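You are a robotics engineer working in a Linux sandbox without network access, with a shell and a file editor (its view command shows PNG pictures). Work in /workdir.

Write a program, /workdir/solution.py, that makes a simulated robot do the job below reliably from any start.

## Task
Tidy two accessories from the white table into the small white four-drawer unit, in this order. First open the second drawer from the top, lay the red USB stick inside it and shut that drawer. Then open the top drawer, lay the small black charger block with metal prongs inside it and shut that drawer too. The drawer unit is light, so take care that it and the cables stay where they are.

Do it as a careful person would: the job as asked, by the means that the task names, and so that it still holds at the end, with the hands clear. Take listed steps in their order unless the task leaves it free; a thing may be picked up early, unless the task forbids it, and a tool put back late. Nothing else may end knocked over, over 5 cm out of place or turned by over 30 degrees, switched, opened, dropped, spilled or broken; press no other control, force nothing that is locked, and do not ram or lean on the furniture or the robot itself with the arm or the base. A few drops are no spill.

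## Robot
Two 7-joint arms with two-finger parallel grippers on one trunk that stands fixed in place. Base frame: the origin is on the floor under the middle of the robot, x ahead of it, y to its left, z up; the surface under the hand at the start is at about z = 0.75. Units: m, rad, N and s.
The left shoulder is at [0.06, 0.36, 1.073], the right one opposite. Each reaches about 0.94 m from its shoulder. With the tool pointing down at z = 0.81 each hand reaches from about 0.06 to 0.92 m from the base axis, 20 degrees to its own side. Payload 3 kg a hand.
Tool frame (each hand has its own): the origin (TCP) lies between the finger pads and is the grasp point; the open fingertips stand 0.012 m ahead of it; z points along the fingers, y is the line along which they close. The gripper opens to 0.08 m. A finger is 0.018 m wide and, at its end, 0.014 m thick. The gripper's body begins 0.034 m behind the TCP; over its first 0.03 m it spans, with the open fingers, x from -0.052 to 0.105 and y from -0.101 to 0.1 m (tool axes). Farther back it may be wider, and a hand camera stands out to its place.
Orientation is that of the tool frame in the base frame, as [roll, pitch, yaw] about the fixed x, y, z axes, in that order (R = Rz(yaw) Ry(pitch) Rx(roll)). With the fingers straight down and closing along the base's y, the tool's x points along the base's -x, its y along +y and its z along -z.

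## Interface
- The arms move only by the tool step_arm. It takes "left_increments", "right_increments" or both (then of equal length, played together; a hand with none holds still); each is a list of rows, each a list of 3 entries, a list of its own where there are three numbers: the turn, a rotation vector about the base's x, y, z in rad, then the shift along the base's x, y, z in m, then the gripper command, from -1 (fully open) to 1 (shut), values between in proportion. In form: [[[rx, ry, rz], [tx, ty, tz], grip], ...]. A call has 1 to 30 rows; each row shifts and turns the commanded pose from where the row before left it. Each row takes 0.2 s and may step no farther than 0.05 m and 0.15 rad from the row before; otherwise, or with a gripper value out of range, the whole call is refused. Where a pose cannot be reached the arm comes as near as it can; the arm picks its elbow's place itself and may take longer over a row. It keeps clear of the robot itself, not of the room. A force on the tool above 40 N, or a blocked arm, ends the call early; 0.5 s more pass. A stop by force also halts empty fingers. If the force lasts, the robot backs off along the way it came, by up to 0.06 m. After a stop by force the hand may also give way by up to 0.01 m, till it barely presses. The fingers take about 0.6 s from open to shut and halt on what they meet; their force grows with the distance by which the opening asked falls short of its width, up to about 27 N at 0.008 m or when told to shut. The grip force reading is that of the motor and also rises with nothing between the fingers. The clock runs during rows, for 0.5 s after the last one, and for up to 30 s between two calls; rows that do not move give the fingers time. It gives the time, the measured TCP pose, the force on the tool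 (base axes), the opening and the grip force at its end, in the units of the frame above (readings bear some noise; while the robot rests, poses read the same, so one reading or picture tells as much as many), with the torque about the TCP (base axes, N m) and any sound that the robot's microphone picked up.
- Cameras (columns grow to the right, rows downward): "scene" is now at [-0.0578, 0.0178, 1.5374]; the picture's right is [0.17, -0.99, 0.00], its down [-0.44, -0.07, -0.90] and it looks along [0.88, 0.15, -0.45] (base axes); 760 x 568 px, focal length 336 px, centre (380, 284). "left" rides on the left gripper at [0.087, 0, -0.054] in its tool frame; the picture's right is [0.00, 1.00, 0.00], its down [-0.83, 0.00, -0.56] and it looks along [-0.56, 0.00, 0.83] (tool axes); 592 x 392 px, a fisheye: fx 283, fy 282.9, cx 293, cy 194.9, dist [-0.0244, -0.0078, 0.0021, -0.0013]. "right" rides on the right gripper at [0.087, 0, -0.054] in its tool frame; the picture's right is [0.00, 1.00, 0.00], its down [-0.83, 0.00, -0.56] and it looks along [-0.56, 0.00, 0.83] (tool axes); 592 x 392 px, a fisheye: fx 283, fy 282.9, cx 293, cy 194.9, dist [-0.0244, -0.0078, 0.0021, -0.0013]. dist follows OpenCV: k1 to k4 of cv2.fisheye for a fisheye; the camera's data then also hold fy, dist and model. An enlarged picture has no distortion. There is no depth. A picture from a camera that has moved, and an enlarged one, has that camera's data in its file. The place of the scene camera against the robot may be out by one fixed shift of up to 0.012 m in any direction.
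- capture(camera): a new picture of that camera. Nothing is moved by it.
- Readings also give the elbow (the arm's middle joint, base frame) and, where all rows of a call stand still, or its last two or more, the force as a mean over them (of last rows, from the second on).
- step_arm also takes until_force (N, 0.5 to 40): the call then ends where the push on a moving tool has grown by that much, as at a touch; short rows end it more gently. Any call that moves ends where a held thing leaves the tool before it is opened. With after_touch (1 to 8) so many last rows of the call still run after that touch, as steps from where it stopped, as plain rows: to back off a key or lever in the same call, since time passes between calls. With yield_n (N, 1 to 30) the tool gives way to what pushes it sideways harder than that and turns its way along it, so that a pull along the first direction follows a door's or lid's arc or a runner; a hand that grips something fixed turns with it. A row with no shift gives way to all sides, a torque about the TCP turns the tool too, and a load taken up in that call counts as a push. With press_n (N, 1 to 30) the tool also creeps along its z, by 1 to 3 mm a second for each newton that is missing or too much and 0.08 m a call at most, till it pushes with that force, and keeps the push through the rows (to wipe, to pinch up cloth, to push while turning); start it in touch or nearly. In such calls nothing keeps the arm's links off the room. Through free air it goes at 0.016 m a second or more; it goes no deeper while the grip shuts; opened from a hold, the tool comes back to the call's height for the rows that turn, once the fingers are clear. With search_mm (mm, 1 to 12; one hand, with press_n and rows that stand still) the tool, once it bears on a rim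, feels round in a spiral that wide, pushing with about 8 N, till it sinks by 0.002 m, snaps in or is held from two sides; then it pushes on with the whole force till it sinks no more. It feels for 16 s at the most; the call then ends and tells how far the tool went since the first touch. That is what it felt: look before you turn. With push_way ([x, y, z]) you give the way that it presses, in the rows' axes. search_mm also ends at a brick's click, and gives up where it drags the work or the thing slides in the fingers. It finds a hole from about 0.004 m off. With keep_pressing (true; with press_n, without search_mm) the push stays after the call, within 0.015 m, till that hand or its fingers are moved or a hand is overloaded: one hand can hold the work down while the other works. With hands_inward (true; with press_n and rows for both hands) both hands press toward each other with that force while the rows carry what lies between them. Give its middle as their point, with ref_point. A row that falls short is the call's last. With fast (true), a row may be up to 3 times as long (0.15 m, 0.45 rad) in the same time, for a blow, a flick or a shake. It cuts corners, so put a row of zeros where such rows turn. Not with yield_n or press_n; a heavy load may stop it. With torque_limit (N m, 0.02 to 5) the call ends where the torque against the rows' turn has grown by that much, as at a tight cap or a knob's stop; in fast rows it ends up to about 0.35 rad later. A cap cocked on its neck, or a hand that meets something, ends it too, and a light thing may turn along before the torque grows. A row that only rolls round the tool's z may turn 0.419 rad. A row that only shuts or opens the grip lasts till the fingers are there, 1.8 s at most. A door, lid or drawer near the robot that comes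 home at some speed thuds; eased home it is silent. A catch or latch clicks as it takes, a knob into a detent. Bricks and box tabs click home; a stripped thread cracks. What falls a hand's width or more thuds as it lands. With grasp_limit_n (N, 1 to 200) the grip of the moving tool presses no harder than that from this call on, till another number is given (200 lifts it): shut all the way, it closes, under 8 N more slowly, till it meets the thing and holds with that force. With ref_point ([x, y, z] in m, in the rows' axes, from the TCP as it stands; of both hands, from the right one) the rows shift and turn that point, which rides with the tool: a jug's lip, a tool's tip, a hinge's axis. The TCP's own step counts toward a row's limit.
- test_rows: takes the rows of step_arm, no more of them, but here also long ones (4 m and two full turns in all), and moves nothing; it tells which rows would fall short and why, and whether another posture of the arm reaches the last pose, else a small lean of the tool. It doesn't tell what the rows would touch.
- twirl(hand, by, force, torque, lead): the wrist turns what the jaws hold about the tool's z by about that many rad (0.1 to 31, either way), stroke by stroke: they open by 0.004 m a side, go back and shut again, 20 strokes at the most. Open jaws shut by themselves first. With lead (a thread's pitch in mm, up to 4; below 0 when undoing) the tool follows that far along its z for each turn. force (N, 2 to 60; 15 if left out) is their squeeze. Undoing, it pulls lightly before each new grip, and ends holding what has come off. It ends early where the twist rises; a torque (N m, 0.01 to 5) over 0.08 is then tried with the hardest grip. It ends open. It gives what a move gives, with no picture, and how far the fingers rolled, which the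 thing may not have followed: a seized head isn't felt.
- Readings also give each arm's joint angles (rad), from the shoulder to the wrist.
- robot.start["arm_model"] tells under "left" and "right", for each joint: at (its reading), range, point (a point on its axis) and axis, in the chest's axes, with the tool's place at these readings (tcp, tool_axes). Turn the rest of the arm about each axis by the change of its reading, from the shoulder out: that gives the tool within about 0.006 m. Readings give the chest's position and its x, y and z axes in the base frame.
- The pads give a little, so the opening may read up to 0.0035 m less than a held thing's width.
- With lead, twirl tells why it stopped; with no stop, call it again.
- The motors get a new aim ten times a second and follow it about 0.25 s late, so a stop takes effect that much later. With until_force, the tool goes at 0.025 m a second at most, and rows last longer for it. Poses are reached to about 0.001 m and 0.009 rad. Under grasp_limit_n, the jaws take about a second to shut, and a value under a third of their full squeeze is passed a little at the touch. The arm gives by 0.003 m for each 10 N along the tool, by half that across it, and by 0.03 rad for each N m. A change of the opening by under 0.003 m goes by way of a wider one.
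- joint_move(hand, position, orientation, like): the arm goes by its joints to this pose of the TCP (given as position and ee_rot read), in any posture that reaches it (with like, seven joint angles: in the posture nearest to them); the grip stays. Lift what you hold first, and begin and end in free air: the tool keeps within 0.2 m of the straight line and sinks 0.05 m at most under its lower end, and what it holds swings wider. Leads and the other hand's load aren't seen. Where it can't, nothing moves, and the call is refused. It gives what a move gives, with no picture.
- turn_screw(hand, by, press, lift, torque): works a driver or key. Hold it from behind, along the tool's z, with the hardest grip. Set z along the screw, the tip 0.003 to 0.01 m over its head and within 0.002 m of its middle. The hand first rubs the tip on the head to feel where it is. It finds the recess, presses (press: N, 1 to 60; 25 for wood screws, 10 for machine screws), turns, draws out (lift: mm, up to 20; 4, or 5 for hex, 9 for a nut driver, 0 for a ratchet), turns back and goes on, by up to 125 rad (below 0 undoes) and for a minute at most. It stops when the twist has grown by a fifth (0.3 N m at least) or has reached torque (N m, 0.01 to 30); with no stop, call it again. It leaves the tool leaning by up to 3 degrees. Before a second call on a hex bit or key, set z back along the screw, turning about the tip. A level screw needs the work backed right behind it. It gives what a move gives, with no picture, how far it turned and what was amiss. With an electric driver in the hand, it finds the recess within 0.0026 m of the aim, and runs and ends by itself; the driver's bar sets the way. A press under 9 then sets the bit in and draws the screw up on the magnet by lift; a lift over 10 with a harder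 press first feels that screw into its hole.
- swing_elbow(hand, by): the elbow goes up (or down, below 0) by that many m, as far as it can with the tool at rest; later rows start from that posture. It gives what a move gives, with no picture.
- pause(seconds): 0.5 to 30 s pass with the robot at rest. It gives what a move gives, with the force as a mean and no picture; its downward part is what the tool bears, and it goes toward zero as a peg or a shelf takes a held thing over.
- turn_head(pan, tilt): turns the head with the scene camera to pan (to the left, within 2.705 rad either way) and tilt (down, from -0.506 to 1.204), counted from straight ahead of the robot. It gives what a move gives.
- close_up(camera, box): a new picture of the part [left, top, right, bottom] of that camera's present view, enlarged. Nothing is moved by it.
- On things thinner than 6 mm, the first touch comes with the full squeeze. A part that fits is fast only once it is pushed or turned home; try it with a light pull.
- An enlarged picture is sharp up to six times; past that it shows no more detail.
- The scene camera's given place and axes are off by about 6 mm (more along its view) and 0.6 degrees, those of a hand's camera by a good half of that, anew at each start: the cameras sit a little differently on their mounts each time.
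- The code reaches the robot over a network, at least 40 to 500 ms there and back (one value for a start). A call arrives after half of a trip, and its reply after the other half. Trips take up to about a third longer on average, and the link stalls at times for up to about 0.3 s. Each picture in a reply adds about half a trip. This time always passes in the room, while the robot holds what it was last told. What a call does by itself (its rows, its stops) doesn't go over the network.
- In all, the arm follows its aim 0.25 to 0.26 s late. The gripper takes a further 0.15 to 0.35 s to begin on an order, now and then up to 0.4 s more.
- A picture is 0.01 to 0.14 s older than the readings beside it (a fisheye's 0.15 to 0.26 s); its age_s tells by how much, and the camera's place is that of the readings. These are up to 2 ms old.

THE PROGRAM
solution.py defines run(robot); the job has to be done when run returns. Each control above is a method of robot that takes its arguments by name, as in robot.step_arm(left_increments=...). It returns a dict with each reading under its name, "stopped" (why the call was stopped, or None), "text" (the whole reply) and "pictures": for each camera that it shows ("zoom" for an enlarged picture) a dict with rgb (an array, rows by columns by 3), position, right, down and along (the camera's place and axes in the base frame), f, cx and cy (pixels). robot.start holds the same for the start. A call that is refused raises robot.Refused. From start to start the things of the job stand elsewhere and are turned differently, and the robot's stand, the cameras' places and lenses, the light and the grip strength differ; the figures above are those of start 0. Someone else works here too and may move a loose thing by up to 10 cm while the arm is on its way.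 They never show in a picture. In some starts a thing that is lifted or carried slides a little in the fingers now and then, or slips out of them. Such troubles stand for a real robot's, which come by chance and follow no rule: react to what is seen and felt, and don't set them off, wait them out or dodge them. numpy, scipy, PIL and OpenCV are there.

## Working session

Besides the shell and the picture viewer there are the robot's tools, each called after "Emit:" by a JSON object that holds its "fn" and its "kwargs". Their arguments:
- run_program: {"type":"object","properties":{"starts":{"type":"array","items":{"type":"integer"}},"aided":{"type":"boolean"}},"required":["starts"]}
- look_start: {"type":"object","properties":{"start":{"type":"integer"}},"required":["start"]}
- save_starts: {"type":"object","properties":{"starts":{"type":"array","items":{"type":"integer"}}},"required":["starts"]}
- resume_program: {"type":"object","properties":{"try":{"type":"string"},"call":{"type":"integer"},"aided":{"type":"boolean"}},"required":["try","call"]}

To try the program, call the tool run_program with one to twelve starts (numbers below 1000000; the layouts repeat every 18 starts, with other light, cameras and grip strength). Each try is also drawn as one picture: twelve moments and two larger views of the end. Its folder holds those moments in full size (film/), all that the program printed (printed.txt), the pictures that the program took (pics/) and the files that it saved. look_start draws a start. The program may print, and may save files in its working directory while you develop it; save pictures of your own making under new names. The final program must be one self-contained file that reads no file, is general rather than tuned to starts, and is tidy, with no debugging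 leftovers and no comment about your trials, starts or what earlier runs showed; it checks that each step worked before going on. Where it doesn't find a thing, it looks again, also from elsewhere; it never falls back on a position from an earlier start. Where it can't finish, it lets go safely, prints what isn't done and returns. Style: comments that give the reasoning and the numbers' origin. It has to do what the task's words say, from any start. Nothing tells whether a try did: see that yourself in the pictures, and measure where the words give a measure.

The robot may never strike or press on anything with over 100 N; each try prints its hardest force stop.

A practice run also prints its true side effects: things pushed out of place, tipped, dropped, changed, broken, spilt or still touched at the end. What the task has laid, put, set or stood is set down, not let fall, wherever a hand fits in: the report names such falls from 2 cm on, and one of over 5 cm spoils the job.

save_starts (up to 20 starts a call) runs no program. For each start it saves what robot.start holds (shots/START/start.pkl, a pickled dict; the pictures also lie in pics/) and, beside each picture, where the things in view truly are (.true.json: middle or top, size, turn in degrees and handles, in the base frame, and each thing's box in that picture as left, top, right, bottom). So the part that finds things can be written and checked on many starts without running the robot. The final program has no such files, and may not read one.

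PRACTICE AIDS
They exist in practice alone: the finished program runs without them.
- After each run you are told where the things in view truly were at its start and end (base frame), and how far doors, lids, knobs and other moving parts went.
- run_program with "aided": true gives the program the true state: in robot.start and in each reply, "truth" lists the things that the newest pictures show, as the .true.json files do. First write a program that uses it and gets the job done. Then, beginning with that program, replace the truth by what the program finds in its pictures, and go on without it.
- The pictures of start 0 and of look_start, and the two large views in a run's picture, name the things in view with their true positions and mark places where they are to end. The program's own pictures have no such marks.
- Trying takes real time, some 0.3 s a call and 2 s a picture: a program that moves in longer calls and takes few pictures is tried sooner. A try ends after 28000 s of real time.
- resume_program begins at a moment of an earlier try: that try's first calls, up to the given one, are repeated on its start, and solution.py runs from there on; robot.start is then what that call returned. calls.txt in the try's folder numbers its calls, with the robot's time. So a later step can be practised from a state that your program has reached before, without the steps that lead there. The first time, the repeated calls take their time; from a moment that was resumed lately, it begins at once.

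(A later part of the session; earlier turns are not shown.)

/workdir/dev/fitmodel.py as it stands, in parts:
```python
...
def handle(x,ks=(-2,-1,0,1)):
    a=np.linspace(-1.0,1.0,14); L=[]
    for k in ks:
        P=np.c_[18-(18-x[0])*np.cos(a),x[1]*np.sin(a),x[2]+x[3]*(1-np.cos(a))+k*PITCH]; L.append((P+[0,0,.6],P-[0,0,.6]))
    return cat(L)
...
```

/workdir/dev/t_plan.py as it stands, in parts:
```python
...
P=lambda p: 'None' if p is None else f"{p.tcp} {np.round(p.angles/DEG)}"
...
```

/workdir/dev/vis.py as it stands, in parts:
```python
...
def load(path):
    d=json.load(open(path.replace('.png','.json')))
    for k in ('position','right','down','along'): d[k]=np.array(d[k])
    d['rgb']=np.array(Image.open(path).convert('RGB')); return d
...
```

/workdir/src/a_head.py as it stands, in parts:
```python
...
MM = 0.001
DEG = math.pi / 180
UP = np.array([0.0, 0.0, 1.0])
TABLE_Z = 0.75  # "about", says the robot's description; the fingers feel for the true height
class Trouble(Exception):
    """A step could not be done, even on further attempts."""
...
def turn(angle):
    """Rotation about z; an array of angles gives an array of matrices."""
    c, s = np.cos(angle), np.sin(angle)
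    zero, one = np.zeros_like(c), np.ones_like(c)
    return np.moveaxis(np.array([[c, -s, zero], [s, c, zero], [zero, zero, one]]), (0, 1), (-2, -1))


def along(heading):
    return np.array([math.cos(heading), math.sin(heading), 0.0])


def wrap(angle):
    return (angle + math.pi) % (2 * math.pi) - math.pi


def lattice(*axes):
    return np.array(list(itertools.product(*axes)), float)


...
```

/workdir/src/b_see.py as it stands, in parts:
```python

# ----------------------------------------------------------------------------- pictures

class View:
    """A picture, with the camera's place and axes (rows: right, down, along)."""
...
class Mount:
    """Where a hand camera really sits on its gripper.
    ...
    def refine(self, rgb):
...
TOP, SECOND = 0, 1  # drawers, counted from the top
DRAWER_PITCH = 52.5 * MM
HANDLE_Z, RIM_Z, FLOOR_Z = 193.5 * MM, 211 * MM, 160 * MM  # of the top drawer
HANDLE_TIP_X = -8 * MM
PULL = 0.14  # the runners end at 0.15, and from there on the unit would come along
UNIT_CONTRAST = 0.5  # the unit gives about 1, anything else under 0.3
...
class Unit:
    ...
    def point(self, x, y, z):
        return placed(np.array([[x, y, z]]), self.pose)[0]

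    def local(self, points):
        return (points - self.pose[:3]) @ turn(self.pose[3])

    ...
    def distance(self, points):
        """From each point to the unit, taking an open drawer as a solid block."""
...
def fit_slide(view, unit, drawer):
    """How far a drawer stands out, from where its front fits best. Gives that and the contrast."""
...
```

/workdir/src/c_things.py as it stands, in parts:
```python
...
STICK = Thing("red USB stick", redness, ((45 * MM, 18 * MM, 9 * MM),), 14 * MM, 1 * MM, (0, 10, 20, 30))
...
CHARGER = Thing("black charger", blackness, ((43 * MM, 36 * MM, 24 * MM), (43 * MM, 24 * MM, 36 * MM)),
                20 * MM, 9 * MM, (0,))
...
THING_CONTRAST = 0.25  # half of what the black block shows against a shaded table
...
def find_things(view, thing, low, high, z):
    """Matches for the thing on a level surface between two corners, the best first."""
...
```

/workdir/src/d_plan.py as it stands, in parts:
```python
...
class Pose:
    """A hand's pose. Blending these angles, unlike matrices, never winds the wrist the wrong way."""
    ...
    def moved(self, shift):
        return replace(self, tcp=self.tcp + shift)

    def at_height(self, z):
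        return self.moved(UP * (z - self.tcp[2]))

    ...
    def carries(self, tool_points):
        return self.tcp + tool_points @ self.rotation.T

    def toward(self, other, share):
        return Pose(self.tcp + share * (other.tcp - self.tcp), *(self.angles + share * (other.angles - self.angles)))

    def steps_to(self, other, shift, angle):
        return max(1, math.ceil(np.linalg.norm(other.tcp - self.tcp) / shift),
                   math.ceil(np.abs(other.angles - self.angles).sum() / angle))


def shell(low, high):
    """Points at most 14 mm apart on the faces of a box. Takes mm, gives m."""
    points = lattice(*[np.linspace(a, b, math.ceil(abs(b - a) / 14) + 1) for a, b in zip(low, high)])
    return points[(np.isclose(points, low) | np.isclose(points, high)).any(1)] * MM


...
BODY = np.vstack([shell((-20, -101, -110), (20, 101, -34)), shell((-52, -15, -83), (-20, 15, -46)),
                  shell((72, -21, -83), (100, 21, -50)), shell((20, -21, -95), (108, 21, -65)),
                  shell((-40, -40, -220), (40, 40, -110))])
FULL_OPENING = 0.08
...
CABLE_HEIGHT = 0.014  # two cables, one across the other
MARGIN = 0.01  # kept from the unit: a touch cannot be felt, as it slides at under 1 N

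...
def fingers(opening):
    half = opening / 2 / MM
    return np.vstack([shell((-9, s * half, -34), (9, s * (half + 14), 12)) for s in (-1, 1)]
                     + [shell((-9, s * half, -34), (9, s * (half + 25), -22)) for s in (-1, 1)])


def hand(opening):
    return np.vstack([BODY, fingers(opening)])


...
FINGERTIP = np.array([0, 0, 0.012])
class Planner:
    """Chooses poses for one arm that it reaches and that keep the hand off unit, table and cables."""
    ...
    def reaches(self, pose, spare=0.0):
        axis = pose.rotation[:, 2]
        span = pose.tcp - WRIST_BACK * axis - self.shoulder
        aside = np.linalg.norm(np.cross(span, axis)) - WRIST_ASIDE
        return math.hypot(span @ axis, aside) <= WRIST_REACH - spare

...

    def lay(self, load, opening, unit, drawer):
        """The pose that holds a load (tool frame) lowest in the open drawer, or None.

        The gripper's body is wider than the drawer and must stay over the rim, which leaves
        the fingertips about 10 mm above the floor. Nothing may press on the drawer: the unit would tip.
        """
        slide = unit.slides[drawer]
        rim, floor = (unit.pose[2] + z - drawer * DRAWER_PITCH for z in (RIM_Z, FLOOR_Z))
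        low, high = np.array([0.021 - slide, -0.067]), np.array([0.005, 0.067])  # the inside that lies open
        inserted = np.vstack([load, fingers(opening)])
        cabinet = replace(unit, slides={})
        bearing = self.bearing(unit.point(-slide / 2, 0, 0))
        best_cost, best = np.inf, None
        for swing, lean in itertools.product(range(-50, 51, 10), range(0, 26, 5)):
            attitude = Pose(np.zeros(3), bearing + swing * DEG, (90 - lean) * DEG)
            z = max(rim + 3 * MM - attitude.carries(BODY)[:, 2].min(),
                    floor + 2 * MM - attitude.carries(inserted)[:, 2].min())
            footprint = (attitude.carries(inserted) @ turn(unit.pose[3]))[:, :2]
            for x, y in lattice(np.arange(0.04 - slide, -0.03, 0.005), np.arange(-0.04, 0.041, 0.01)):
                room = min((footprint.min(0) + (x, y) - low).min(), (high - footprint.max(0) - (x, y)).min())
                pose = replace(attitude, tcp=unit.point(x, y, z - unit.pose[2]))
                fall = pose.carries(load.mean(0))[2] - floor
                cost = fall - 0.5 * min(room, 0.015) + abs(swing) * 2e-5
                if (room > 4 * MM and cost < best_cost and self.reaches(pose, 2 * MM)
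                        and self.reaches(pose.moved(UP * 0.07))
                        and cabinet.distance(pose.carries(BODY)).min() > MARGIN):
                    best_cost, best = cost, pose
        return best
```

View /tmp/a.png

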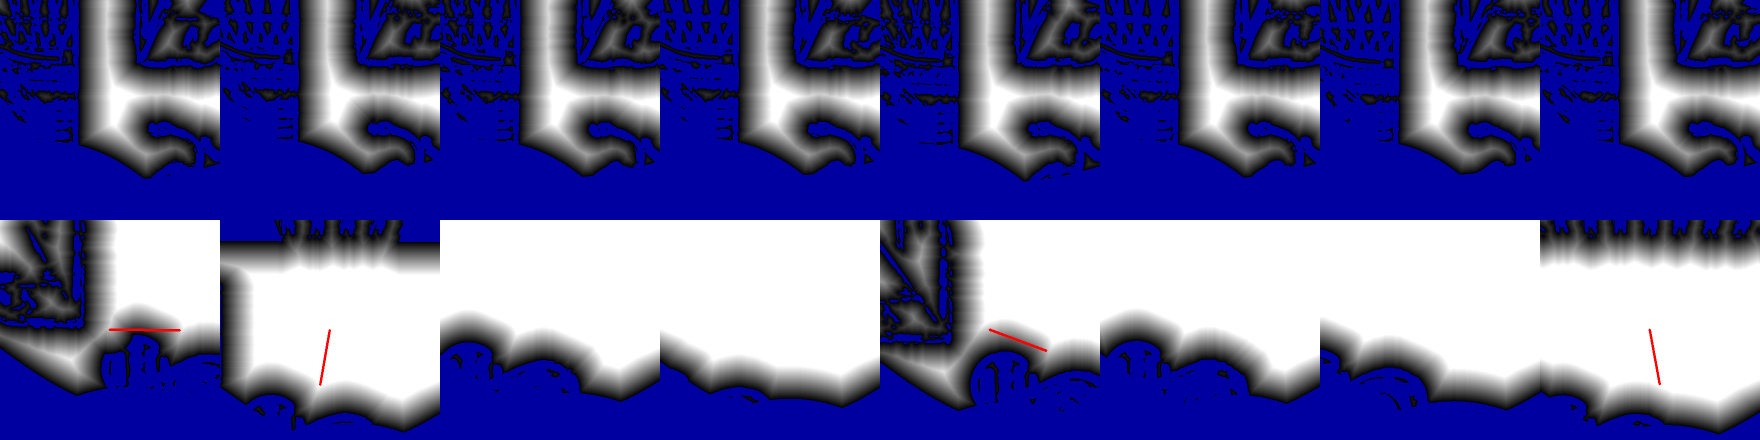

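```bash
cd /workdir/src; python3 - <<'E'
s=open('d_plan.py').read()
a=s.index('    def lay(')
s=s[:a]+'''    def lay(self, load, opening, unit, drawer):
        """The pose that holds a load (tool frame) lowest in the open drawer, or None.

        The gripper's body is wider than the drawer and must stay over the rim, which leaves
        the fingertips about 10 mm above the floor. Nothing may press on the drawer: the unit would tip.
        """
        slide = unit.slides[drawer]
        rim, floor = RIM_Z - drawer * DRAWER_PITCH, FLOOR_Z - drawer * DRAWER_PITCH
        low, high = np.array([0.021 - slide, -0.067]), np.array([0.005, 0.067])  # the inside that lies open
        spots = lattice(np.arange(0.04 - slide, -0.03, 0.005), np.arange(-0.04, 0.041, 0.005))
        bearing = self.bearing(unit.point(-slide / 2, 0, 0))
        options = []
        for swing, lean in itertools.product(range(-50, 51, 10), np.arange(0, 26, 2.5)):
            attitude = Pose(np.zeros(3), bearing + swing * DEG, (90 - lean) * DEG)
            body, inserted, middle = (attitude.carries(points) @ turn(unit.pose[3]) for points in
                                      (BODY, np.vstack([load, fingers(opening)]), load.mean(0)))
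            body = body[body[:, 2] < 0.045]
            flat = spots[:, None] + body[:, :2]
            over = (flat[..., 0] > -slide - MARGIN) & (np.abs(flat[..., 1]) < 0.074 + MARGIN)
            heights = np.maximum(rim + 3 * MM - np.where(over, body[:, 2], 1).min(1),
                                 floor + 2 * MM - inserted[:, 2].min())
            rooms = np.minimum(spots + inserted[:, :2].min(0) - low, high - spots - inserted[:, :2].max(0)).min(1)
            options += [(z + middle[2] - 0.5 * min(room, 0.012) + 2e-5 * abs(swing), (*spot, z), attitude)
                        for spot, z, room in zip(spots, heights, rooms) if room > 4 * MM]
        cabinet = replace(unit, slides={})
        for _, spot, attitude in sorted(options, key=lambda option: option[0]):
            pose = replace(attitude, tcp=unit.point(*spot))
            if (self.reaches(pose, 2 * MM) and self.reaches(pose.moved(UP * DRAWER_CLEARING))
                    and cabinet.distance(pose.carries(BODY)).min() > MARGIN):
                return pose
        return None

'''
s=s.replace("shell((72, -21, -83), (100, 21, -50))","shell((72, -21, -83), (96, 21, -50))")
s=s.replace('''MARGIN = 0.01 ''','''DRAWER_CLEARING = 0.07  # the lift that takes fingers and load from a drawer's floor well over its rim
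MARGIN = 0.01 ''')
open('d_plan.py','w').write(s)
E
cat > e_arm.py <<'E'

# ----------------------------------------------------------------------------- one arm

# Joint angles that pick the arm's posture. For a level hand the wrist must be bent the other
# way round; in the usual posture the elbow would swing in and the wrist come down on the cables.
USUAL_POSTURE = [0.2, -0.3, 0.0, 2.2, 0.0, 1.1, 0.2]
LEVEL_POSTURE = [0.47, 0.4, 0.06, 2.1, -2.51, 0.99, 1.2]
TOUCH_FORCE = 3.0  # N; five times the noise of the force reading


class Arm:
    def __init__(self, robot, side):
        self.robot, self.side = robot, side
        self.sign = 1 if side == "left" else -1
        self.plan = Planner(self.sign)
        self.read(robot.start)
        self.pose = Pose(self.tcp, 0.0, 90 * DEG)
        # High and to the side, where the hand hides none of the table from the head.
        self.parking = Pose(np.array([0.42, 0.35 if side == "left" else -0.42, 1.12]), 0.0, 90 * DEG)
        self.opening = FULL_OPENING  # as commanded
        self.level = False
        self.load = np.empty((0, 3))  # what it holds, as points in the tool frame
        self.mount = Mount(robot.start["pictures"][side], self.tcp, self.rotation)

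    def read(self, reply):
        self.tcp = np.array(reply[self.side + "_position"], float)
        self.rotation = Rotation.from_euler("xyz", reply[self.side + "_ee_rot"]).as_matrix()
        self.width = reply[self.side + "_width"]

    def play(self, rows, settle=0, **options):
        """Send (turn, shift) rows and some still ones. Gives why the arm stopped early, if it did."""
        grip = float(1 - 2 * self.opening / FULL_OPENING)
        rows = [[np.asarray(v, float).tolist() for v in row] + [grip] for row in [*rows, *[np.zeros((2, 3))] * settle]]
        for first in range(0, len(rows), 30):
            reply = self.robot.step_arm(**{self.side + "_increments": rows[first:first + 30]}, **options)
            self.read(reply)
            self.pose = replace(self.pose, tcp=self.tcp)
            if reply["stopped"]:
                return reply["stopped"]
        return None

    def rows(self, path, step):
        """Rows along waypoints. They start from the measured pose, which takes out the arm's sag."""
        rows, pose, rotation = [], self.pose, self.rotation
        for goal in path:
            error = Rotation.from_matrix(rotation @ pose.rotation.T)
            count = max(pose.steps_to(goal, step, 0.1), math.ceil(error.magnitude() / 0.04))
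            for share in np.arange(1, count + 1) / count:
                after = (error ** (1 - share)).as_matrix() @ pose.toward(goal, share).rotation
                rows.append((Rotation.from_matrix(after @ rotation.T).as_rotvec(), (goal.tcp - pose.tcp) / count))
                rotation = after
            pose = goal
        return rows

    def move(self, *path, step=0.03, settle=0, **options):
        """Follow waypoints in straight lines. Gives why the arm stopped early, if it did."""
        rows = self.rows(path, step)
        self.pose = path[-1]
        return self.play(rows, settle, **options)

    def must_move(self, *path, **options):
        stopped = self.move(*path, **options)
        if stopped or np.linalg.norm(self.tcp - path[-1].tcp) > 0.015:
            raise Trouble(f"the {self.side} hand did not get to where it was sent ({stopped or 'out of reach'})")

    def shift(self, by, step, **options):
        """A straight move that keeps whatever push the hand has."""
        count = math.ceil(np.linalg.norm(by) / step)
        return self.play([(np.zeros(3), by / count)] * count, **options)

    def feel_down(self, z):
        """Sink slowly to a height. True if the hand met something on the way."""
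        return bool(self.move(self.pose.at_height(z), step=1.5 * MM, settle=1, until_force=TOUCH_FORCE))

    def jaws(self, opening, force=None):
        """Set the opening, and wait: the fingers begin up to 0.75 s late and take up to a second."""
        self.opening = opening
        self.play([], settle=6, **({} if force is None else {"grasp_limit_n": force}))

    def swing(self, pose, posture):
        reply = self.robot.joint_move(hand=self.side, position=pose.tcp.tolist(), like=posture,
                                      orientation=Rotation.from_matrix(pose.rotation).as_euler("xyz").tolist())
        self.read(reply)
        self.pose = replace(pose, tcp=self.tcp)
        if reply["stopped"]:
            raise Trouble(f"the {self.side} arm was stopped while changing posture")

    def route(self, goal, unit):
        points = np.vstack([hand(self.opening), self.load])
        return self.plan.route(self.pose, goal, points, unit)

    def go(self, goal, unit, settle=3):
        """Travel to any pose. The wrist is bent over or spun round only up in free air."""
        if self.level != (goal.pitch == 0) or abs(goal.spin - self.pose.spin) > 100 * DEG:
            self.withdraw(unit)
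            if goal.pitch == 0:
                self.must_move(Pose(np.array([0.58, 0.25 * self.sign, 1.1]), 0.0, 70 * DEG))
                self.swing(self.level_standby(unit), LEVEL_POSTURE)
                self.level = True
            elif goal.spin != self.pose.spin:
                self.must_move(replace(self.pose, spin=goal.spin))
        self.must_move(*self.route(goal, unit), settle=settle)

    def level_standby(self, unit):
        """Before the unit and above it, where the wrist has room to bend over."""
        place = unit.point(-0.22, 0.1 * self.sign, 0.3)
        return Pose(place, unit.pose[3], 0.0, 90 * DEG * self.sign)

    def withdraw(self, unit):
        """Into free air, in the usual posture with the fingers down."""
        free_air = Pose(np.array([0.52, 0.3 * self.sign, 1.1]), 0.0, 90 * DEG)
        if self.level:
            self.must_move(*self.route(self.level_standby(unit), unit))
            self.swing(free_air, USUAL_POSTURE)
            self.level = False
        elif self.pose.tcp[0] > 0.55 or self.pose.tcp[2] < 1.05:
            self.must_move(*self.route(replace(free_air, spin=self.pose.spin), unit))

    def park(self, unit):
        if np.linalg.norm(self.tcp - self.parking.tcp) > 0.02:
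            self.withdraw(unit)
            self.must_move(self.parking)

    def look(self, points=None):
        """A picture from the hand camera; with points, an enlarged one round them."""
        view = None
        if points is None:
            picture = self.robot.capture(camera=self.side)["pictures"][self.side]
            if len(self.mount.pictures) < 4 and self.width > FULL_OPENING - MM and not len(self.load):
                self.mount.refine(picture["rgb"])
        else:
            view = self.mount.view(self.robot.start["pictures"][self.side], self.tcp, self.rotation)
            picture = self.robot.close_up(camera=self.side, box=view.box(points))["pictures"]["zoom"]
        return self.mount.view(picture, self.tcp, self.rotation)

E
cat > f_job.py <<'E'

# ----------------------------------------------------------------------------- the job

TABLE_LOW, TABLE_HIGH = np.array([0.35, -0.7]), np.array([1.15, 0.6])  # what is searched: all within reach
SHUT_WITHIN = 2.5 * MM
HANDLE_WIDTHS = (6 * MM, 13 * MM)  # the handle is 10 mm thick, and the pads give a little


class Job:
    def __init__(self, robot):
        self.robot = robot
        self.arms = [Arm(robot, "left"), Arm(robot, "right")]
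        self.unit = None
        self.last_seen = {}  # thing -> place

    # ------------------------------------------------------------------ looking

    def take(self, place):
        """The arm whose shoulder is nearer to a place; the other one gets out of its way."""
        arm, other = self.arms if place[1] > 0 else self.arms[::-1]
        other.park(self.unit)
        return arm

    def head_views(self):
        """Enlarged head-camera pictures of the table strip by strip, then with the head turned."""
        for pan in (0.0, -0.4, 0.4):
            self.robot.turn_head(pan=pan, tilt=0.6)
            whole = View(self.robot.capture(camera="scene")["pictures"]["scene"])
            for y in (0.15, -0.35) if pan == 0 else (pan,):
                box = whole.box(lattice((0.55, 1.1), (y - 0.33, y + 0.33), (TABLE_Z, TABLE_Z + 0.15)))
                yield View(self.robot.close_up(camera="scene", box=box)["pictures"]["zoom"])

    def find_unit(self):
        for arm in self.arms:
            arm.mount.refine(self.robot.start["pictures"][arm.side]["rgb"])
            arm.must_move(arm.parking)
        for view in self.head_views():
            self.unit, contrast = find_unit(view, (0.55, -0.45), (1.05, 0.45))
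            if contrast > UNIT_CONTRAST and self.measure_unit():
                return
        raise Trouble("the drawer unit was not found")

    def measure_unit(self):
        """Look down on the unit's front with a hand camera: good to 3 mm, where the head is to 30."""
        arm = self.take(self.unit.pose)
        for back in (0.1, 0.15):
            place = self.unit.point(-back, 0.04 * arm.sign, 0.3)
            arm.go(Pose(place, self.unit.pose[3] - 10 * DEG * arm.sign, 65 * DEG), self.unit)
            unit, contrast = find_unit(arm.look(), self.unit.pose[:2] - 0.12, self.unit.pose[:2] + 0.12)
            if contrast > UNIT_CONTRAST:
                self.unit = unit
                return True
        return False

    def see(self, arm, thing, place):
        """Find the thing near a place with the hand camera, from where the hand is."""
        span = 0.2  # it may have been moved by 0.1, or have bounced
        found = find_things(arm.look(), thing, place[:2] - span, place[:2] + span, TABLE_Z)
        found = [sighting for sighting in found if self.unit.distance(sighting.place) > 0]
        if not found:
            return None
        self.last_seen[thing] = found[0].place
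        return found[0]

    def likely_places(self, thing):
        """Where it was last; what the head camera takes for it; then the table part by part."""
        if thing in self.last_seen:
            yield self.last_seen[thing]
        for arm in self.arms:
            arm.park(self.unit)
        found = []
        for view in self.head_views():
            found += find_things(view, thing, TABLE_LOW, TABLE_HIGH, TABLE_Z)
            found.sort(key=lambda sighting: sighting.contrast)
            if found and found[-1].contrast > 1.7 * THING_CONTRAST:
                yield found.pop().place
                for arm in self.arms:
                    arm.park(self.unit)
        yield from (sighting.place for sighting in found[:-4:-1])
        for x, y in lattice((0.05, -0.15), (-0.45, -0.2, 0.16)):
            yield self.unit.point(x, y, 0)

    def locate(self, thing):
        """Gives the arm for the thing, and its sighting with that arm's camera."""
        for place in self.likely_places(thing):
            place = np.r_[place[:2], TABLE_Z]
            for _ in range(2):  # seen from far to the side, it is looked at again from nearer
                arm = self.take(place)
                lookout = arm.plan.lookout(place, self.unit)
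                if lookout is None:
                    break
                arm.opening = FULL_OPENING
                arm.go(lookout, self.unit)
                sighting = self.see(arm, thing, place)
                if sighting is None:
                    break
                if np.linalg.norm(sighting.place - place) < 0.05:
                    return arm, sighting
                place = sighting.place
        return None, None

    # ------------------------------------------------------------------ drawers

    def at_handle(self, arm, drawer, x):
        """The level pose with the jaws closing upright, x beyond the drawer's handle."""
        place = self.unit.point(x - self.unit.slides.get(drawer, 0), 0, HANDLE_Z - drawer * DRAWER_PITCH)
        return Pose(place, self.unit.pose[3], 0.0, 90 * DEG * arm.sign)

    def inspect(self, arm, drawer):
        """Measure the unit and how far the drawer stands out, from before its handle."""
        arm.opening = FULL_OPENING
        near = 0.05 if self.unit.slides.get(drawer, 0) > 0.1 else 0.09
        for back in (near, near + 0.02):
            arm.go(self.at_handle(arm, drawer, -back), self.unit)
            view = arm.look()
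            unit, contrast = fit_unit(view, self.unit, without=drawer)
            slide, front_contrast = fit_slide(view, unit, drawer)
            if min(contrast, front_contrast) > UNIT_CONTRAST:
                self.unit = replace(unit, slides={drawer: slide} if slide > SHUT_WITHIN else {})
                return
        if self.unit.slides or not self.measure_unit():
            raise Trouble("the drawer unit can no longer be made out")
        self.inspect(arm, drawer)

    def open_drawer(self, drawer):
        """Pinch the handle from above and below. Pinched from the sides, its oval slips out."""
        arm = self.take(self.unit.pose)
        self.inspect(arm, drawer)
        for _ in range(3):
            remaining = PULL - self.unit.slides.get(drawer, 0)
            arm.opening = 0.028  # clears the handle by 9 mm on either side, and the next one too
            arm.must_move(self.at_handle(arm, drawer, -0.035), settle=3)
            # The fingertips stop 5 mm short of the drawer's lip, with 8 mm of the handle between them.
            arm.must_move(self.at_handle(arm, drawer, -0.012), step=6 * MM, settle=2)
            arm.jaws(0, force=6)
            outward = -along(self.unit.pose[3])
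            if HANDLE_WIDTHS[0] < arm.width < HANDLE_WIDTHS[1]:
                # It starts gently, so that the light unit is not jerked along.
                start = min(0.015, remaining / 2)
                arm.play([(np.zeros(3), outward * start / 4)] * 4
                         + [(np.zeros(3), outward * (remaining - start) / 12)] * 12, settle=1)
                self.unit = replace(self.unit, slides={drawer: PULL})
            arm.jaws(0.028)
            arm.shift(0.025 * outward, 0.01)
            self.inspect(arm, drawer)
            if self.unit.slides.get(drawer, 0) > PULL - 0.008:
                return
        raise Trouble("the drawer did not come open")

    def shut_drawer(self, drawer):
        """Ease it home with the shut fingertips on the handle."""
        arm = self.take(self.unit.pose)
        self.inspect(arm, drawer)
        touching = HANDLE_TIP_X - FINGERTIP[2]
        for attempt in range(3):
            arm.opening = 0
            arm.must_move(self.at_handle(arm, drawer, touching - 0.012), settle=4)
            # A little past home takes up the error of measurement, and moves the unit by no more.
            home = self.at_handle(arm, drawer, touching + self.unit.slides.get(drawer, 0) + (attempt + 1) * 1.5 * MM)
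            inward = along(self.unit.pose[3])
            arm.shift(0.016 * inward, 4 * MM)
            if (home.tcp - arm.tcp) @ inward > 0.02:
                arm.must_move(home.moved(-0.015 * inward), step=0.01, settle=1)
            arm.must_move(home, step=2.5 * MM, settle=2)
            self.unit = replace(self.unit, slides={})
            arm.shift(-0.025 * inward, 0.01)
            self.inspect(arm, drawer)
            if not self.unit.slides:
                return
        raise Trouble("the drawer did not go home")

    # ------------------------------------------------------------------ loose things

    def confirm(self, arm, sighting):
        """Look again just before touching. Gives the new sighting if the thing still lies there."""
        again = self.see(arm, sighting.thing, sighting.place)
        if again and np.linalg.norm(again.place - sighting.place) < 0.012:
            turned = wrap(2 * (again.pose[3] - sighting.pose[3])) / 2
            if abs(turned) < 12 * DEG and again.shape == sighting.shape:
                return replace(again, pose=np.r_[again.place, sighting.pose[3] + turned])
        return None

    def slide(self, arm, sighting, start, end):
        """Draw the thing along under one fingertip, whose rubber holds better than the table."""
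        hover = 0.03
        arm.go(start.moved(UP * hover), self.unit)
        again = self.confirm(arm, sighting)
        if again is None:
            return
        error = again.place - sighting.place
        start, end = start.moved(error), end.moved(error)
        arm.must_move(start.moved(UP * 6 * MM), step=0.01, settle=1)
        # A touch higher or lower than the thing's top is one on something else.
        if arm.feel_down(start.tcp[2] - 5 * MM) and abs(arm.tcp[2] - start.tcp[2]) < 4.5 * MM:
            end = end.moved(arm.tcp - start.tcp)
            arm.play([], settle=2, press_n=4, push_way=[0, 0, -1])
            arm.move(end, step=max(5 * MM, np.linalg.norm(end.tcp - start.tcp) / 28), press_n=4, push_way=[0, 0, -1])
            self.last_seen[sighting.thing] = np.r_[arm.pose.carries(arm.plan.pusher)[:2], TABLE_Z]
        arm.must_move(arm.pose.moved(UP * hover), step=0.01)

    def holds(self, arm, sighting):
        return -5 * MM < arm.width - sighting.shape[1] < 4 * MM  # the pads give by up to 3.5 mm

    def pick(self, arm, sighting, pose, opening):
        """Grip the thing and lift it off the table. True if it is in the hand."""
        thing = sighting.thing
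        hover = pose.moved(UP * (sighting.shape[2] + 0.035))
        arm.go(hover, self.unit)
        again = self.confirm(arm, sighting)
        if again is None:
            return False
        pose = pose.moved(again.place - sighting.place)
        arm.opening = opening
        arm.must_move(pose.moved(UP * (sighting.shape[2] - thing.tip_z + 8 * MM)), step=0.01, settle=3)
        if thing.tip_z < 3 * MM:
            # So close to the table the fingers find it by touch, and then rise just off it.
            lowest = pose.carries(fingers(opening))[:, 2].min() - TABLE_Z
            landed = arm.feel_down(pose.tcp[2] - lowest - 6 * MM) and arm.tcp[2] < pose.tcp[2] + 4 * MM
            arm.shift(UP * 1.5 * MM, 2 * MM)
        else:
            landed = not arm.feel_down(pose.tcp[2])
        if landed:
            arm.jaws(0, force=20)
            if self.holds(arm, sighting):
                held = replace(again, pose=np.r_[pose.tcp[:2], again.place[2], pose.heading])
                held.pose[:2] = again.place[:2]
                arm.load = (held.points() - arm.tcp) @ arm.rotation
            else:
                arm.jaws(opening)
        arm.move(arm.pose.moved(UP * 0.03), step=8 * MM, settle=1)
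        return self.still_holds(arm, sighting)

    def still_holds(self, arm, sighting):
        if len(arm.load) and not self.holds(arm, sighting):
            arm.load = arm.load[:0]
            self.last_seen[sighting.thing] = np.r_[arm.tcp[:2], TABLE_Z]
        return len(arm.load) > 0

    def lay(self, arm, sighting, drawer):
        """Carry what the hand holds into the open drawer and let go of it there."""
        release = sighting.shape[1] + 0.012
        pose = arm.plan.lay(arm.load, release, self.unit, drawer)
        if pose is None:
            raise Trouble("the hand does not reach into the drawer")
        above = pose.moved(UP * DRAWER_CLEARING)
        points = np.vstack([hand(sighting.shape[1]), arm.load])
        path = arm.plan.route(arm.pose, above, points, self.unit)
        while path and self.still_holds(arm, sighting):
            arm.move(path.pop(0), step=0.02, settle=0 if path else 2)
        if not path and self.still_holds(arm, sighting):
            arm.move(pose.moved(UP * 0.02), step=0.01, settle=1)
            arm.feel_down(pose.tcp[2])
            arm.jaws(release)
            arm.load = arm.load[:0]
            arm.must_move(above, step=0.01)

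    def lies_in(self, arm, thing, drawer):
        """Look into the open drawer for the thing, lying on its floor."""
        slide = self.unit.slides[drawer]
        floor = FLOOR_Z - drawer * DRAWER_PITCH
        middle = self.unit.point(-slide / 2, 0, floor)
        arm.opening = FULL_OPENING
        for back, height in ((0.03, 0.11), (0.06, 0.16)):
            heading = arm.plan.bearing(middle)
            arm.go(Pose(middle + UP * height - back * along(heading), heading, 72 * DEG), self.unit)
            for sighting in find_things(arm.look(), thing, middle[:2] - 0.1, middle[:2] + 0.1, middle[2]):
                x, y, _ = self.unit.local(sighting.place)
                if x > 0.02 - slide and abs(y) < 0.066:
                    return True
        return False

    def put_in(self, thing, drawer):
        """Each round looks at where the thing is now and does the next step that this calls for."""
        for _ in range(14):
            arm, sighting = self.locate(thing)
            if sighting is None:
                if not self.unit.slides:
                    raise Trouble(f"the {thing.name} was not found")
                self.shut_drawer(drawer)  # it may lie under the drawer
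                continue
            opened = self.unit.opened(drawer)
            grip = arm.plan.grip(sighting, opened)
            if grip is None:
                way = arm.plan.slide(sighting, self.unit, opened)
                if way:
                    self.slide(arm, sighting, *way)
                elif self.unit.slides:
                    self.shut_drawer(drawer)
                else:
                    raise Trouble(f"the {thing.name} lies where no finger gets at it")
            elif not self.unit.slides:
                self.open_drawer(drawer)
            elif self.pick(arm, sighting, *grip[1:]):
                self.lay(arm, sighting, drawer)
                if self.lies_in(arm, thing, drawer):
                    return
        raise Trouble(f"the {thing.name} could not be picked up and laid in")

    def finish(self):
        """Set down what a hand still holds, and take both hands away."""
        for arm in self.arms:
            arm.park(self.unit)


def run(robot):
    job = Job(robot)
    steps = [("find the drawer unit", job.find_unit),
             ("lay the USB stick in the second drawer", lambda: job.put_in(STICK, SECOND)),
             ("shut the second drawer", lambda: job.shut_drawer(SECOND)),
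             ("lay the charger in the top drawer", lambda: job.put_in(CHARGER, TOP)),
             ("shut the top drawer", lambda: job.shut_drawer(TOP))]
    try:
        while steps:
            steps[0][1]()
            steps.pop(0)
    except (Trouble, robot.Refused) as trouble:
        print(f"Stopped: {trouble}. Not done: {'; '.join(name for name, _ in steps)}.")
    job.finish()
    if not steps:
        print("The USB stick is in the second drawer, the charger in the top one, and both are shut.")
E
cat > z_debug.py <<'E'


# ======== development shim (not part of the final program)
import time as _time
np.set_printoptions(precision=3, suppress=True, linewidth=220)
_LOG = []
def _say(*a):
    _LOG.append(' '.join(str(x) for x in a))
def _fmt(v):
    if isinstance(v, Pose): return f"P{np.round(v.tcp*1000).astype(int)}{np.round(v.angles/DEG).astype(int)}"
    if isinstance(v, Sighting): return f"S{np.round(v.pose[:2]*1000,1)} {v.pose[3]/DEG:.0f}deg w{v.shape[1]*1000:.0f} c{v.contrast:.2f}"
    if isinstance(v, Unit): return f"U{np.round(v.pose[:3]*1000,1)} {v.pose[3]/DEG:.1f} { {k: round(s*1000,1) for k,s in v.slides.items()} }"
    if isinstance(v, (tuple, list)): return '(' + ','.join(_fmt(x) for x in v) + ')'
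    if isinstance(v, Arm): return v.side
    if isinstance(v, Thing): return v.name.split()[-1]
    if isinstance(v, float): return f"{v:.3f}"
    if isinstance(v, View): return ''
    return str(v)[:60]
def _wrap(owner, name, args=False):
    f = owner[name] if isinstance(owner, dict) else getattr(owner, name)
    def g(*a, **k):
        if args: _say('>', name, _fmt(a[1:]))
        r = f(*a, **k)
        if not args or r is not None: _say('  ', name, '=', _fmt(r))
        return r
    if isinstance(owner, dict): owner[name] = g
    else: setattr(owner, name, g)
for _n in ('open_drawer', 'shut_drawer', 'slide', 'pick', 'lay', 'lies_in', 'locate'): _wrap(Job, _n, True)
for _n in ('see',): _wrap(Job, _n)
for _n in ('lay',): _wrap(Planner, _n)
for _n in ('find_unit', 'fit_slide'): _wrap(globals(), _n)
_insp = Job.inspect
_fu = fit_unit
def fit_unit(view, guess, without=None):
    r = _fu(view, guess, without)
    if without is not None: _say('   fit_unit', _fmt(r))
    return r
class _Spy:
    def __init__(s, r): s.r = r; s.start = r.start; s.Refused = r.Refused; s.n = 0; s.low = 9; s.truth = {}
    def __getattr__(s, name):
        def call(**k):
            s.n += 1
            try: o = getattr(s.r, name)(**k)
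            except s.Refused as e:
                _say(f'   [{s.n}] REFUSED', name, str(e)[:300]); raise
            for t in o.get('truth', []):
                if t['name'] in ('usb stick', 'plug charger', 'mini drawer unit', 'second mini drawer', 'top mini drawer'):
                    v = (t['now'],) if 'now' in t else (t['centre'], t.get('yaw'), t.get('tilt'))
                    if s.truth.get(t['name']) != v: s.truth[t['name']] = v; _say('      TRUE', t['name'], *v)
            if name in ('step_arm', 'joint_move'):
                h = k.get('hand') or ('left' if 'left_increments' in k else 'right')
                extra = [l[:170] for l in o['text'].split('\n') if l.strip() and not l.startswith(('left_', 'right_', 'clock', 'chest', 'head pan', 'left joints allow', 'right joints allow', 'stops so far'))]
                opts = {a: b for a, b in k.items() if a in ('until_force', 'press_n', 'grasp_limit_n')}
                m = s.start['arm_model'][h]; R = np.eye(3); t = np.zeros(3); P = []; A = []
                for p, a, d in zip(m['point'], m['axis'], np.array(o[h + '_joint angles']) - m['at']):
                    p = np.array(p); a = np.array(a); P.append(R @ p + t); A.append(R @ a)
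                    r = Rotation.from_rotvec(a * d).as_matrix(); t = t + R @ (p - r @ p); R = R @ r
                low = 1.073 + P[5][2] - 0.13 * abs(A[5][2]) - 0.055 * math.sqrt(max(0, 1 - A[5][2] ** 2)); s.low = min(s.low, low)
                if extra or opts or low < 0.79 or o['stopped']:
                    _say(f"   [{s.n}] {h[0]} {np.round(np.array(o[h+'_position'])*1000,1)} w{o[h+'_width']*1000:.1f} F{o[h+'_ft_force']} {list(opts)} t{o['clock']}", f'LOW {low:.3f}' if low < 0.79 else '', '|'.join(extra))
            return o
        return call
_run = run
def run(robot):
    spy = _Spy(robot); t0 = _time.time()
    try: _run(spy)
    except Exception:
        import traceback; _say(traceback.format_exc()); print(traceback.format_exc()[-600:])
    _say('calls', spy.n, 'low', round(spy.low, 3), 'real', round(_time.time() - t0))
    open('debug.txt', 'w').write('\n'.join(_LOG) + '\n')
E
cat > build.sh <<'E'
#!/bin/bash
cd /workdir/src; cat a_head.py b_see.py c_things.py d_plan.py e_arm.py f_job.py > ../solution.py
[ "$1" = final ] || cat z_debug.py >> ../solution.py
python3 -c "exec(open('/workdir/solution.py').read())" && wc -l ../solution.py
E
chmod +x build.sh; sed -i 's/^    return max(sightings.*//' c_things.py; ./build.sh; python3 /workdir/dev/t_plan.py | sed 's/.*grip/grip/'
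```

```text
1211 ../solution.py
grip [-90.  85.] lay [-0.065  0.005  0.188] [-26.  78.] fall 7 1.9s
grip [-90.  85.] lay [-0.06  -0.005  0.183] [-24.  85.] fall 2 1.7s
grip [-88.  85.] lay [-0.065  0.005  0.188] [-26.  78.] fall 7 1.9s
grip [-89.  85.] lay [-0.06  -0.005  0.183] [-24.  85.] fall 2 1.5s
grip [-88.  85.] lay [-0.065  0.005  0.188] [-26.  78.] fall 7 1.4s
grip [-90.  85.] lay [-0.06  -0.005  0.183] [-20.  85.] fall 2 1.1s
grip [-85.  85.] lay [-0.07   0.01   0.192] [-29.  72.] fall 11 2.2s
grip [-88.  85.] lay [-0.06  -0.005  0.183] [-17.  85.] fall 2 1.9s
grip [-27.  75.] lay [-0.07  -0.015  0.13 ] [35. 82.] fall 10 5.3s
grip [76. 85.] lay [-0.07  -0.015  0.128] [30. 88.] fall 8 7.3s
grip [55. 65.] lay [-0.065 -0.01   0.131] [25. 80.] fall 12 0.9s
grip [ 7. 75.] lay [-0.07  -0.01   0.129] [30. 85.] fall 9 0.6s
grip [47. 80.] lay [-0.07 -0.01  0.13] [25. 82.] fall 10 3.5s
grip [45. 65.] lay [-0.07  -0.01   0.139] [11. 65.] fall 20 1.6s
grip [11. 65.] lay [-0.065 -0.01   0.131] [22. 80.] fall 12 0.7s
grip [-59.  85.] lay [-0.075 -0.015  0.134] [26. 75.] fall 14 8.8s
```

Emit:
{"fn": "run_program", "kwargs": {"starts": [2], "aided": true}}

```text
start 2: the program ran to its end; ended at 226 s after 95 calls; force stops 0; side effects: none; picture: runs/009_start2/film.png
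truly, at the start (base frame, m): second mini drawer middle [0.932, 0.043, 0.874], slid to 0.0 (shut 0.0, open 0.15); usb stick middle [0.954, -0.257, 0.754], turned 72.0 degrees; top mini drawer middle [0.932, 0.043, 0.927], slid to 0.0 (shut 0.0, open 0.15); plug charger middle [0.75, 0.17, 0.762], turned -90.0 degrees; beige cable usb-c plug middle [0.627, -0.197, 0.753], turned -104.0 degrees; ivory cable usb-a plug middle [0.689, -0.202, 0.754], turned -106.0 degrees; thick white cable usb-c plug middle [0.647, -0.17, 0.753], turned -42.0 degrees; thick white cable usb-a plug middle [0.669, -0.281, 0.754], turned -88.0 degrees; beige cable middle [0.644, -0.284, 0.753]; thick white cable middle [0.704, -0.266, 0.754]; beige cable usb-a plug middle [0.553, -0.212, 0.754], turned 132.0 degrees; ivory cable middle [0.601, -0.103, 0.752]; grey cable middle [0.539, -0.071, 0.753]; grey cable usb-c plug middle [0.677, -0.021, 0.753], turned 131.0 degrees; thin white cable usb-c plug middle [0.527, 0.108, 0.753], turned 4.0 degrees; grey cable usb-a plug middle [0.566, 0.071, 0.754], turned -89.0 degrees
truly, at the end (base frame, m): second mini drawer middle [0.869, 0.045, 0.874], slid to 0.0603 (shut 0.0, open 0.15); usb stick middle [0.829, 0.029, 0.869], turned 30.0 degrees; drawer top [0.865, 0.045, 0.865], turned -90.0 degrees; top mini drawer middle [0.929, 0.044, 0.927], slid to 0.0001 (shut 0.0, open 0.15); plug charger middle [0.75, 0.17, 0.762], turned -90.0 degrees; beige cable usb-a plug middle [0.553, -0.212, 0.754], turned 132.0 degrees; beige cable middle [0.644, -0.284, 0.753]
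truly, parts that move: second mini drawer slides from 0 (shut) to 150 (open) mm: 0 at the start, 0 to 139.2 on the way, 60.3 at the end; top mini drawer slides from 0 (shut) to 150 (open) mm: 0 at the start, 0 to 0.1 on the way, 0.1 at the end; third mini drawer slides from 0 (shut) to 150 (open) mm: 0 at the start, 0 to 0 on the way, 0 at the end; bottom mini drawer slides from 0 (shut) to 150 (open) mm: 0 at the start, 0 to 0.2 on the way, 0 at the end
Stopped: the drawer did not go home. Not done: shut the second drawer; lay the charger in the top drawer; shut the top drawer.
```

```bash
cd /workdir; cut -c1-230 runs/009_start2/debug.txt
```

```text
      TRUE second mini drawer 0.0
      TRUE usb stick [0.954, -0.257, 0.754] 72.0 0
      TRUE top mini drawer 0.0
      TRUE plug charger [0.75, 0.17, 0.762] -90.0 0
      TRUE mini drawer unit [0.951, 0.043, 0.864] -90.0 0
   find_unit = (U[832.3  34.4 758.7] -0.5 {},1.211)
   find_unit = (U[831.3  43.4 749.2] -0.6 {},0.794)
> locate (stick)
   see = S[ 952.1 -262.9] 73deg w18 c0.64
   locate = (right,S[ 952.1 -262.9] 73deg w18 c0.64)
> slide (right,S[ 952.1 -262.9] 73deg w18 c0.64,P[ 945 -309  778][ -14   50 -187],P[ 852 -275  777][ -14   55 -187])
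   see = S[ 952.  -263.6] 71deg w18 c0.41
      TRUE usb stick [0.955, -0.256, 0.754] 72.0 0
   [22] r [ 946.6 -309.4  778.1] w79.8 F[-0.7, 0.2, 0.7] ['until_force'] t59.9  stopped in row 8 (right hand): the force on the tool changed by as much as was asked; the commanded pose now lies on the row's line, as far along as t
      TRUE usb stick [0.954, -0.256, 0.754] 72.0 0
   [23] r [ 946.3 -309.3  777.9] w79.7 F[-0.6, -0.9, 2.3] ['press_n'] t60.9  
      TRUE usb stick [0.86, -0.221, 0.754] 72.0 0
   [24] r [ 853.8 -275.2  777.6] w79.8 F[0.8, -0.1, 4.7] ['press_n'] t65.5  
      TRUE usb stick [0.859, -0.221, 0.754] 72.0 0
> locate (stick)
   see = S[ 856.9 -227.5] 72deg w18 c0.68
   locate = (right,S[ 856.9 -227.5] 72deg w18 c0.68)
> open_drawer (1)
   fit_unit (U[829.4  42.9 750.4] -0.6 {},1.389)
   fit_slide = (-0.001,1.494)
   [39] l [817.9  43.3 891.1] w9.2 F[-0.1, 0.5, 1.1] ['grasp_limit_n'] t107.7  
      TRUE second mini drawer 0.1392
      TRUE mini drawer unit [0.95, 0.044, 0.865] -90.0 0
      TRUE mini drawer unit [0.95, 0.044, 0.864] -90.0 0
   fit_unit (U[827.9  42.4 749.8] -0.4 {1: 140.0},0.894)
   fit_slide = (0.138,1.127)
> locate (stick)
   see = S[ 857.4 -226.9] 72deg w18 c0.69
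   locate = (right,S[ 857.4 -226.9] 72deg w18 c0.69)
> pick (right,S[ 857.4 -226.9] 72deg w18 c0.69,P[ 857 -227  763][72 80  0],0.038)
   see = S[ 857.2 -227. ] 72deg w18 c0.78
   [53] r [ 858.5 -225.7  763.8] w38.3 F[-0.3, -0.4, 1.9] ['until_force'] t140.8  stopped in row 14 (right hand): the force on the tool changed by as much as was asked; the commanded pose now lies on the row's line, as far along a
      TRUE usb stick [0.86, -0.222, 0.755] 72.0 0
   [55] r [ 858.6 -224.7  764.7] w17.6 F[0.8, -1.1, 0.8] ['grasp_limit_n'] t144.5  
      TRUE usb stick [0.859, -0.222, 0.785] 73.0 0
   pick = True
> lay (right,S[ 857.4 -226.9] 72deg w18 c0.69,1)
   lay = P[760  28 879][30 85  0]
      TRUE usb stick [0.86, -0.223, 0.995] 72.0 1
      TRUE usb stick [0.763, 0.03, 0.994] 30.0 5
      TRUE usb stick [0.762, 0.029, 0.939] 30.0 5
      TRUE usb stick [0.76, 0.029, 0.888] 30.0 5
      TRUE second mini drawer 0.1391
      TRUE usb stick [0.761, 0.029, 0.871] 30.0 5
   [61] r [759.4  27.6 880.9] w17.6 F[-0.4, 0.1, 0.7] ['until_force'] t160.8  
      TRUE second mini drawer 0.139
      TRUE usb stick [0.762, 0.029, 0.869] 30.0 0
> lies_in (right,stick,1)
   lies_in = True
> shut_drawer (1)
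   fit_unit (U[828.1  42.5 750. ] -0.9 {1: 138.0},0.902)
   fit_slide = (0.139,1.445)
      TRUE second mini drawer 0.028
      TRUE usb stick [0.872, 0.028, 0.87] 30.0 0
      TRUE mini drawer unit [0.95, 0.043, 0.865] -90.0 0
      TRUE second mini drawer 0.0137
      TRUE usb stick [0.886, 0.027, 0.869] 30.0 0
      TRUE second mini drawer 0.0387
      TRUE usb stick [0.861, 0.028, 0.87] 30.0 0
      TRUE second mini drawer 0.0558
      TRUE usb stick [0.843, 0.029, 0.869] 30.0 0
      TRUE top mini drawer 0.0001
      TRUE mini drawer unit [0.949, 0.044, 0.864] -90.0 0
   fit_unit (U[827.9  43.5 750. ] -0.6 {},1.166)
   fit_slide = (0.056,1.429)
      TRUE second mini drawer 0.0253
      TRUE usb stick [0.872, 0.028, 0.869] 30.0 0
      TRUE second mini drawer 0.0109
      TRUE usb stick [0.886, 0.028, 0.869] 30.0 0
      TRUE second mini drawer 0.0345
      TRUE usb stick [0.862, 0.028, 0.869] 30.0 0
      TRUE second mini drawer 0.0556
      TRUE usb stick [0.839, 0.029, 0.869] 30.0 0
   fit_unit (U[827.2  44.  749.9] -0.8 {},1.199)
   fit_slide = (0.056,1.407)
      TRUE second mini drawer 0.0244
      TRUE usb stick [0.868, 0.029, 0.869] 30.0 0
      TRUE second mini drawer 0.0086
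      TRUE usb stick [0.884, 0.028, 0.869] 30.0 0
      TRUE second mini drawer 0.0333
      TRUE usb stick [0.859, 0.029, 0.869] 30.0 0
      TRUE mini drawer unit [0.948, 0.044, 0.864] -90.0 0
      TRUE second mini drawer 0.0603
      TRUE usb stick [0.829, 0.029, 0.869] 30.0 0
   fit_unit (U[826.4  44.  750.2] -0.6 {},1.169)
   fit_slide = (0.060,1.301)
calls 95 low 0.796 real 330
```

```bash
cd /workdir; sed -n 66,82p runs/009_start2/calls.txt | cut -c1-200; ls runs/009_start2/pics | grep png | tr '\n' ' '
```

```text
66 170.9 s step_arm
67 172.8 s step_arm
68 174.8 s step_arm
69 178.9 s joint_move
70 181.6 s step_arm
71 181.7 s capture
72 183.8 s step_arm
73 185.3 s step_arm
74 189.5 s step_arm
75 191.7 s step_arm
76 193.0 s step_arm
77 194.8 s step_arm
78 194.9 s capture
79 197.0 s step_arm
80 198.5 s step_arm
81 200.3 s step_arm
82 202.5 s step_arm
000_left.png 000_right.png 000_scene.png 005_scene.png 006_zoom.png 009_left.png 014_scene.png 015_zoom.png 016_zoom.png 019_right.png 027_right.png 041_right.png 049_left.png 060_left.png 067_right.png 069_right.png 086_right.png 094_left.png 102_left.png 110_left.png 118_left.png 
```

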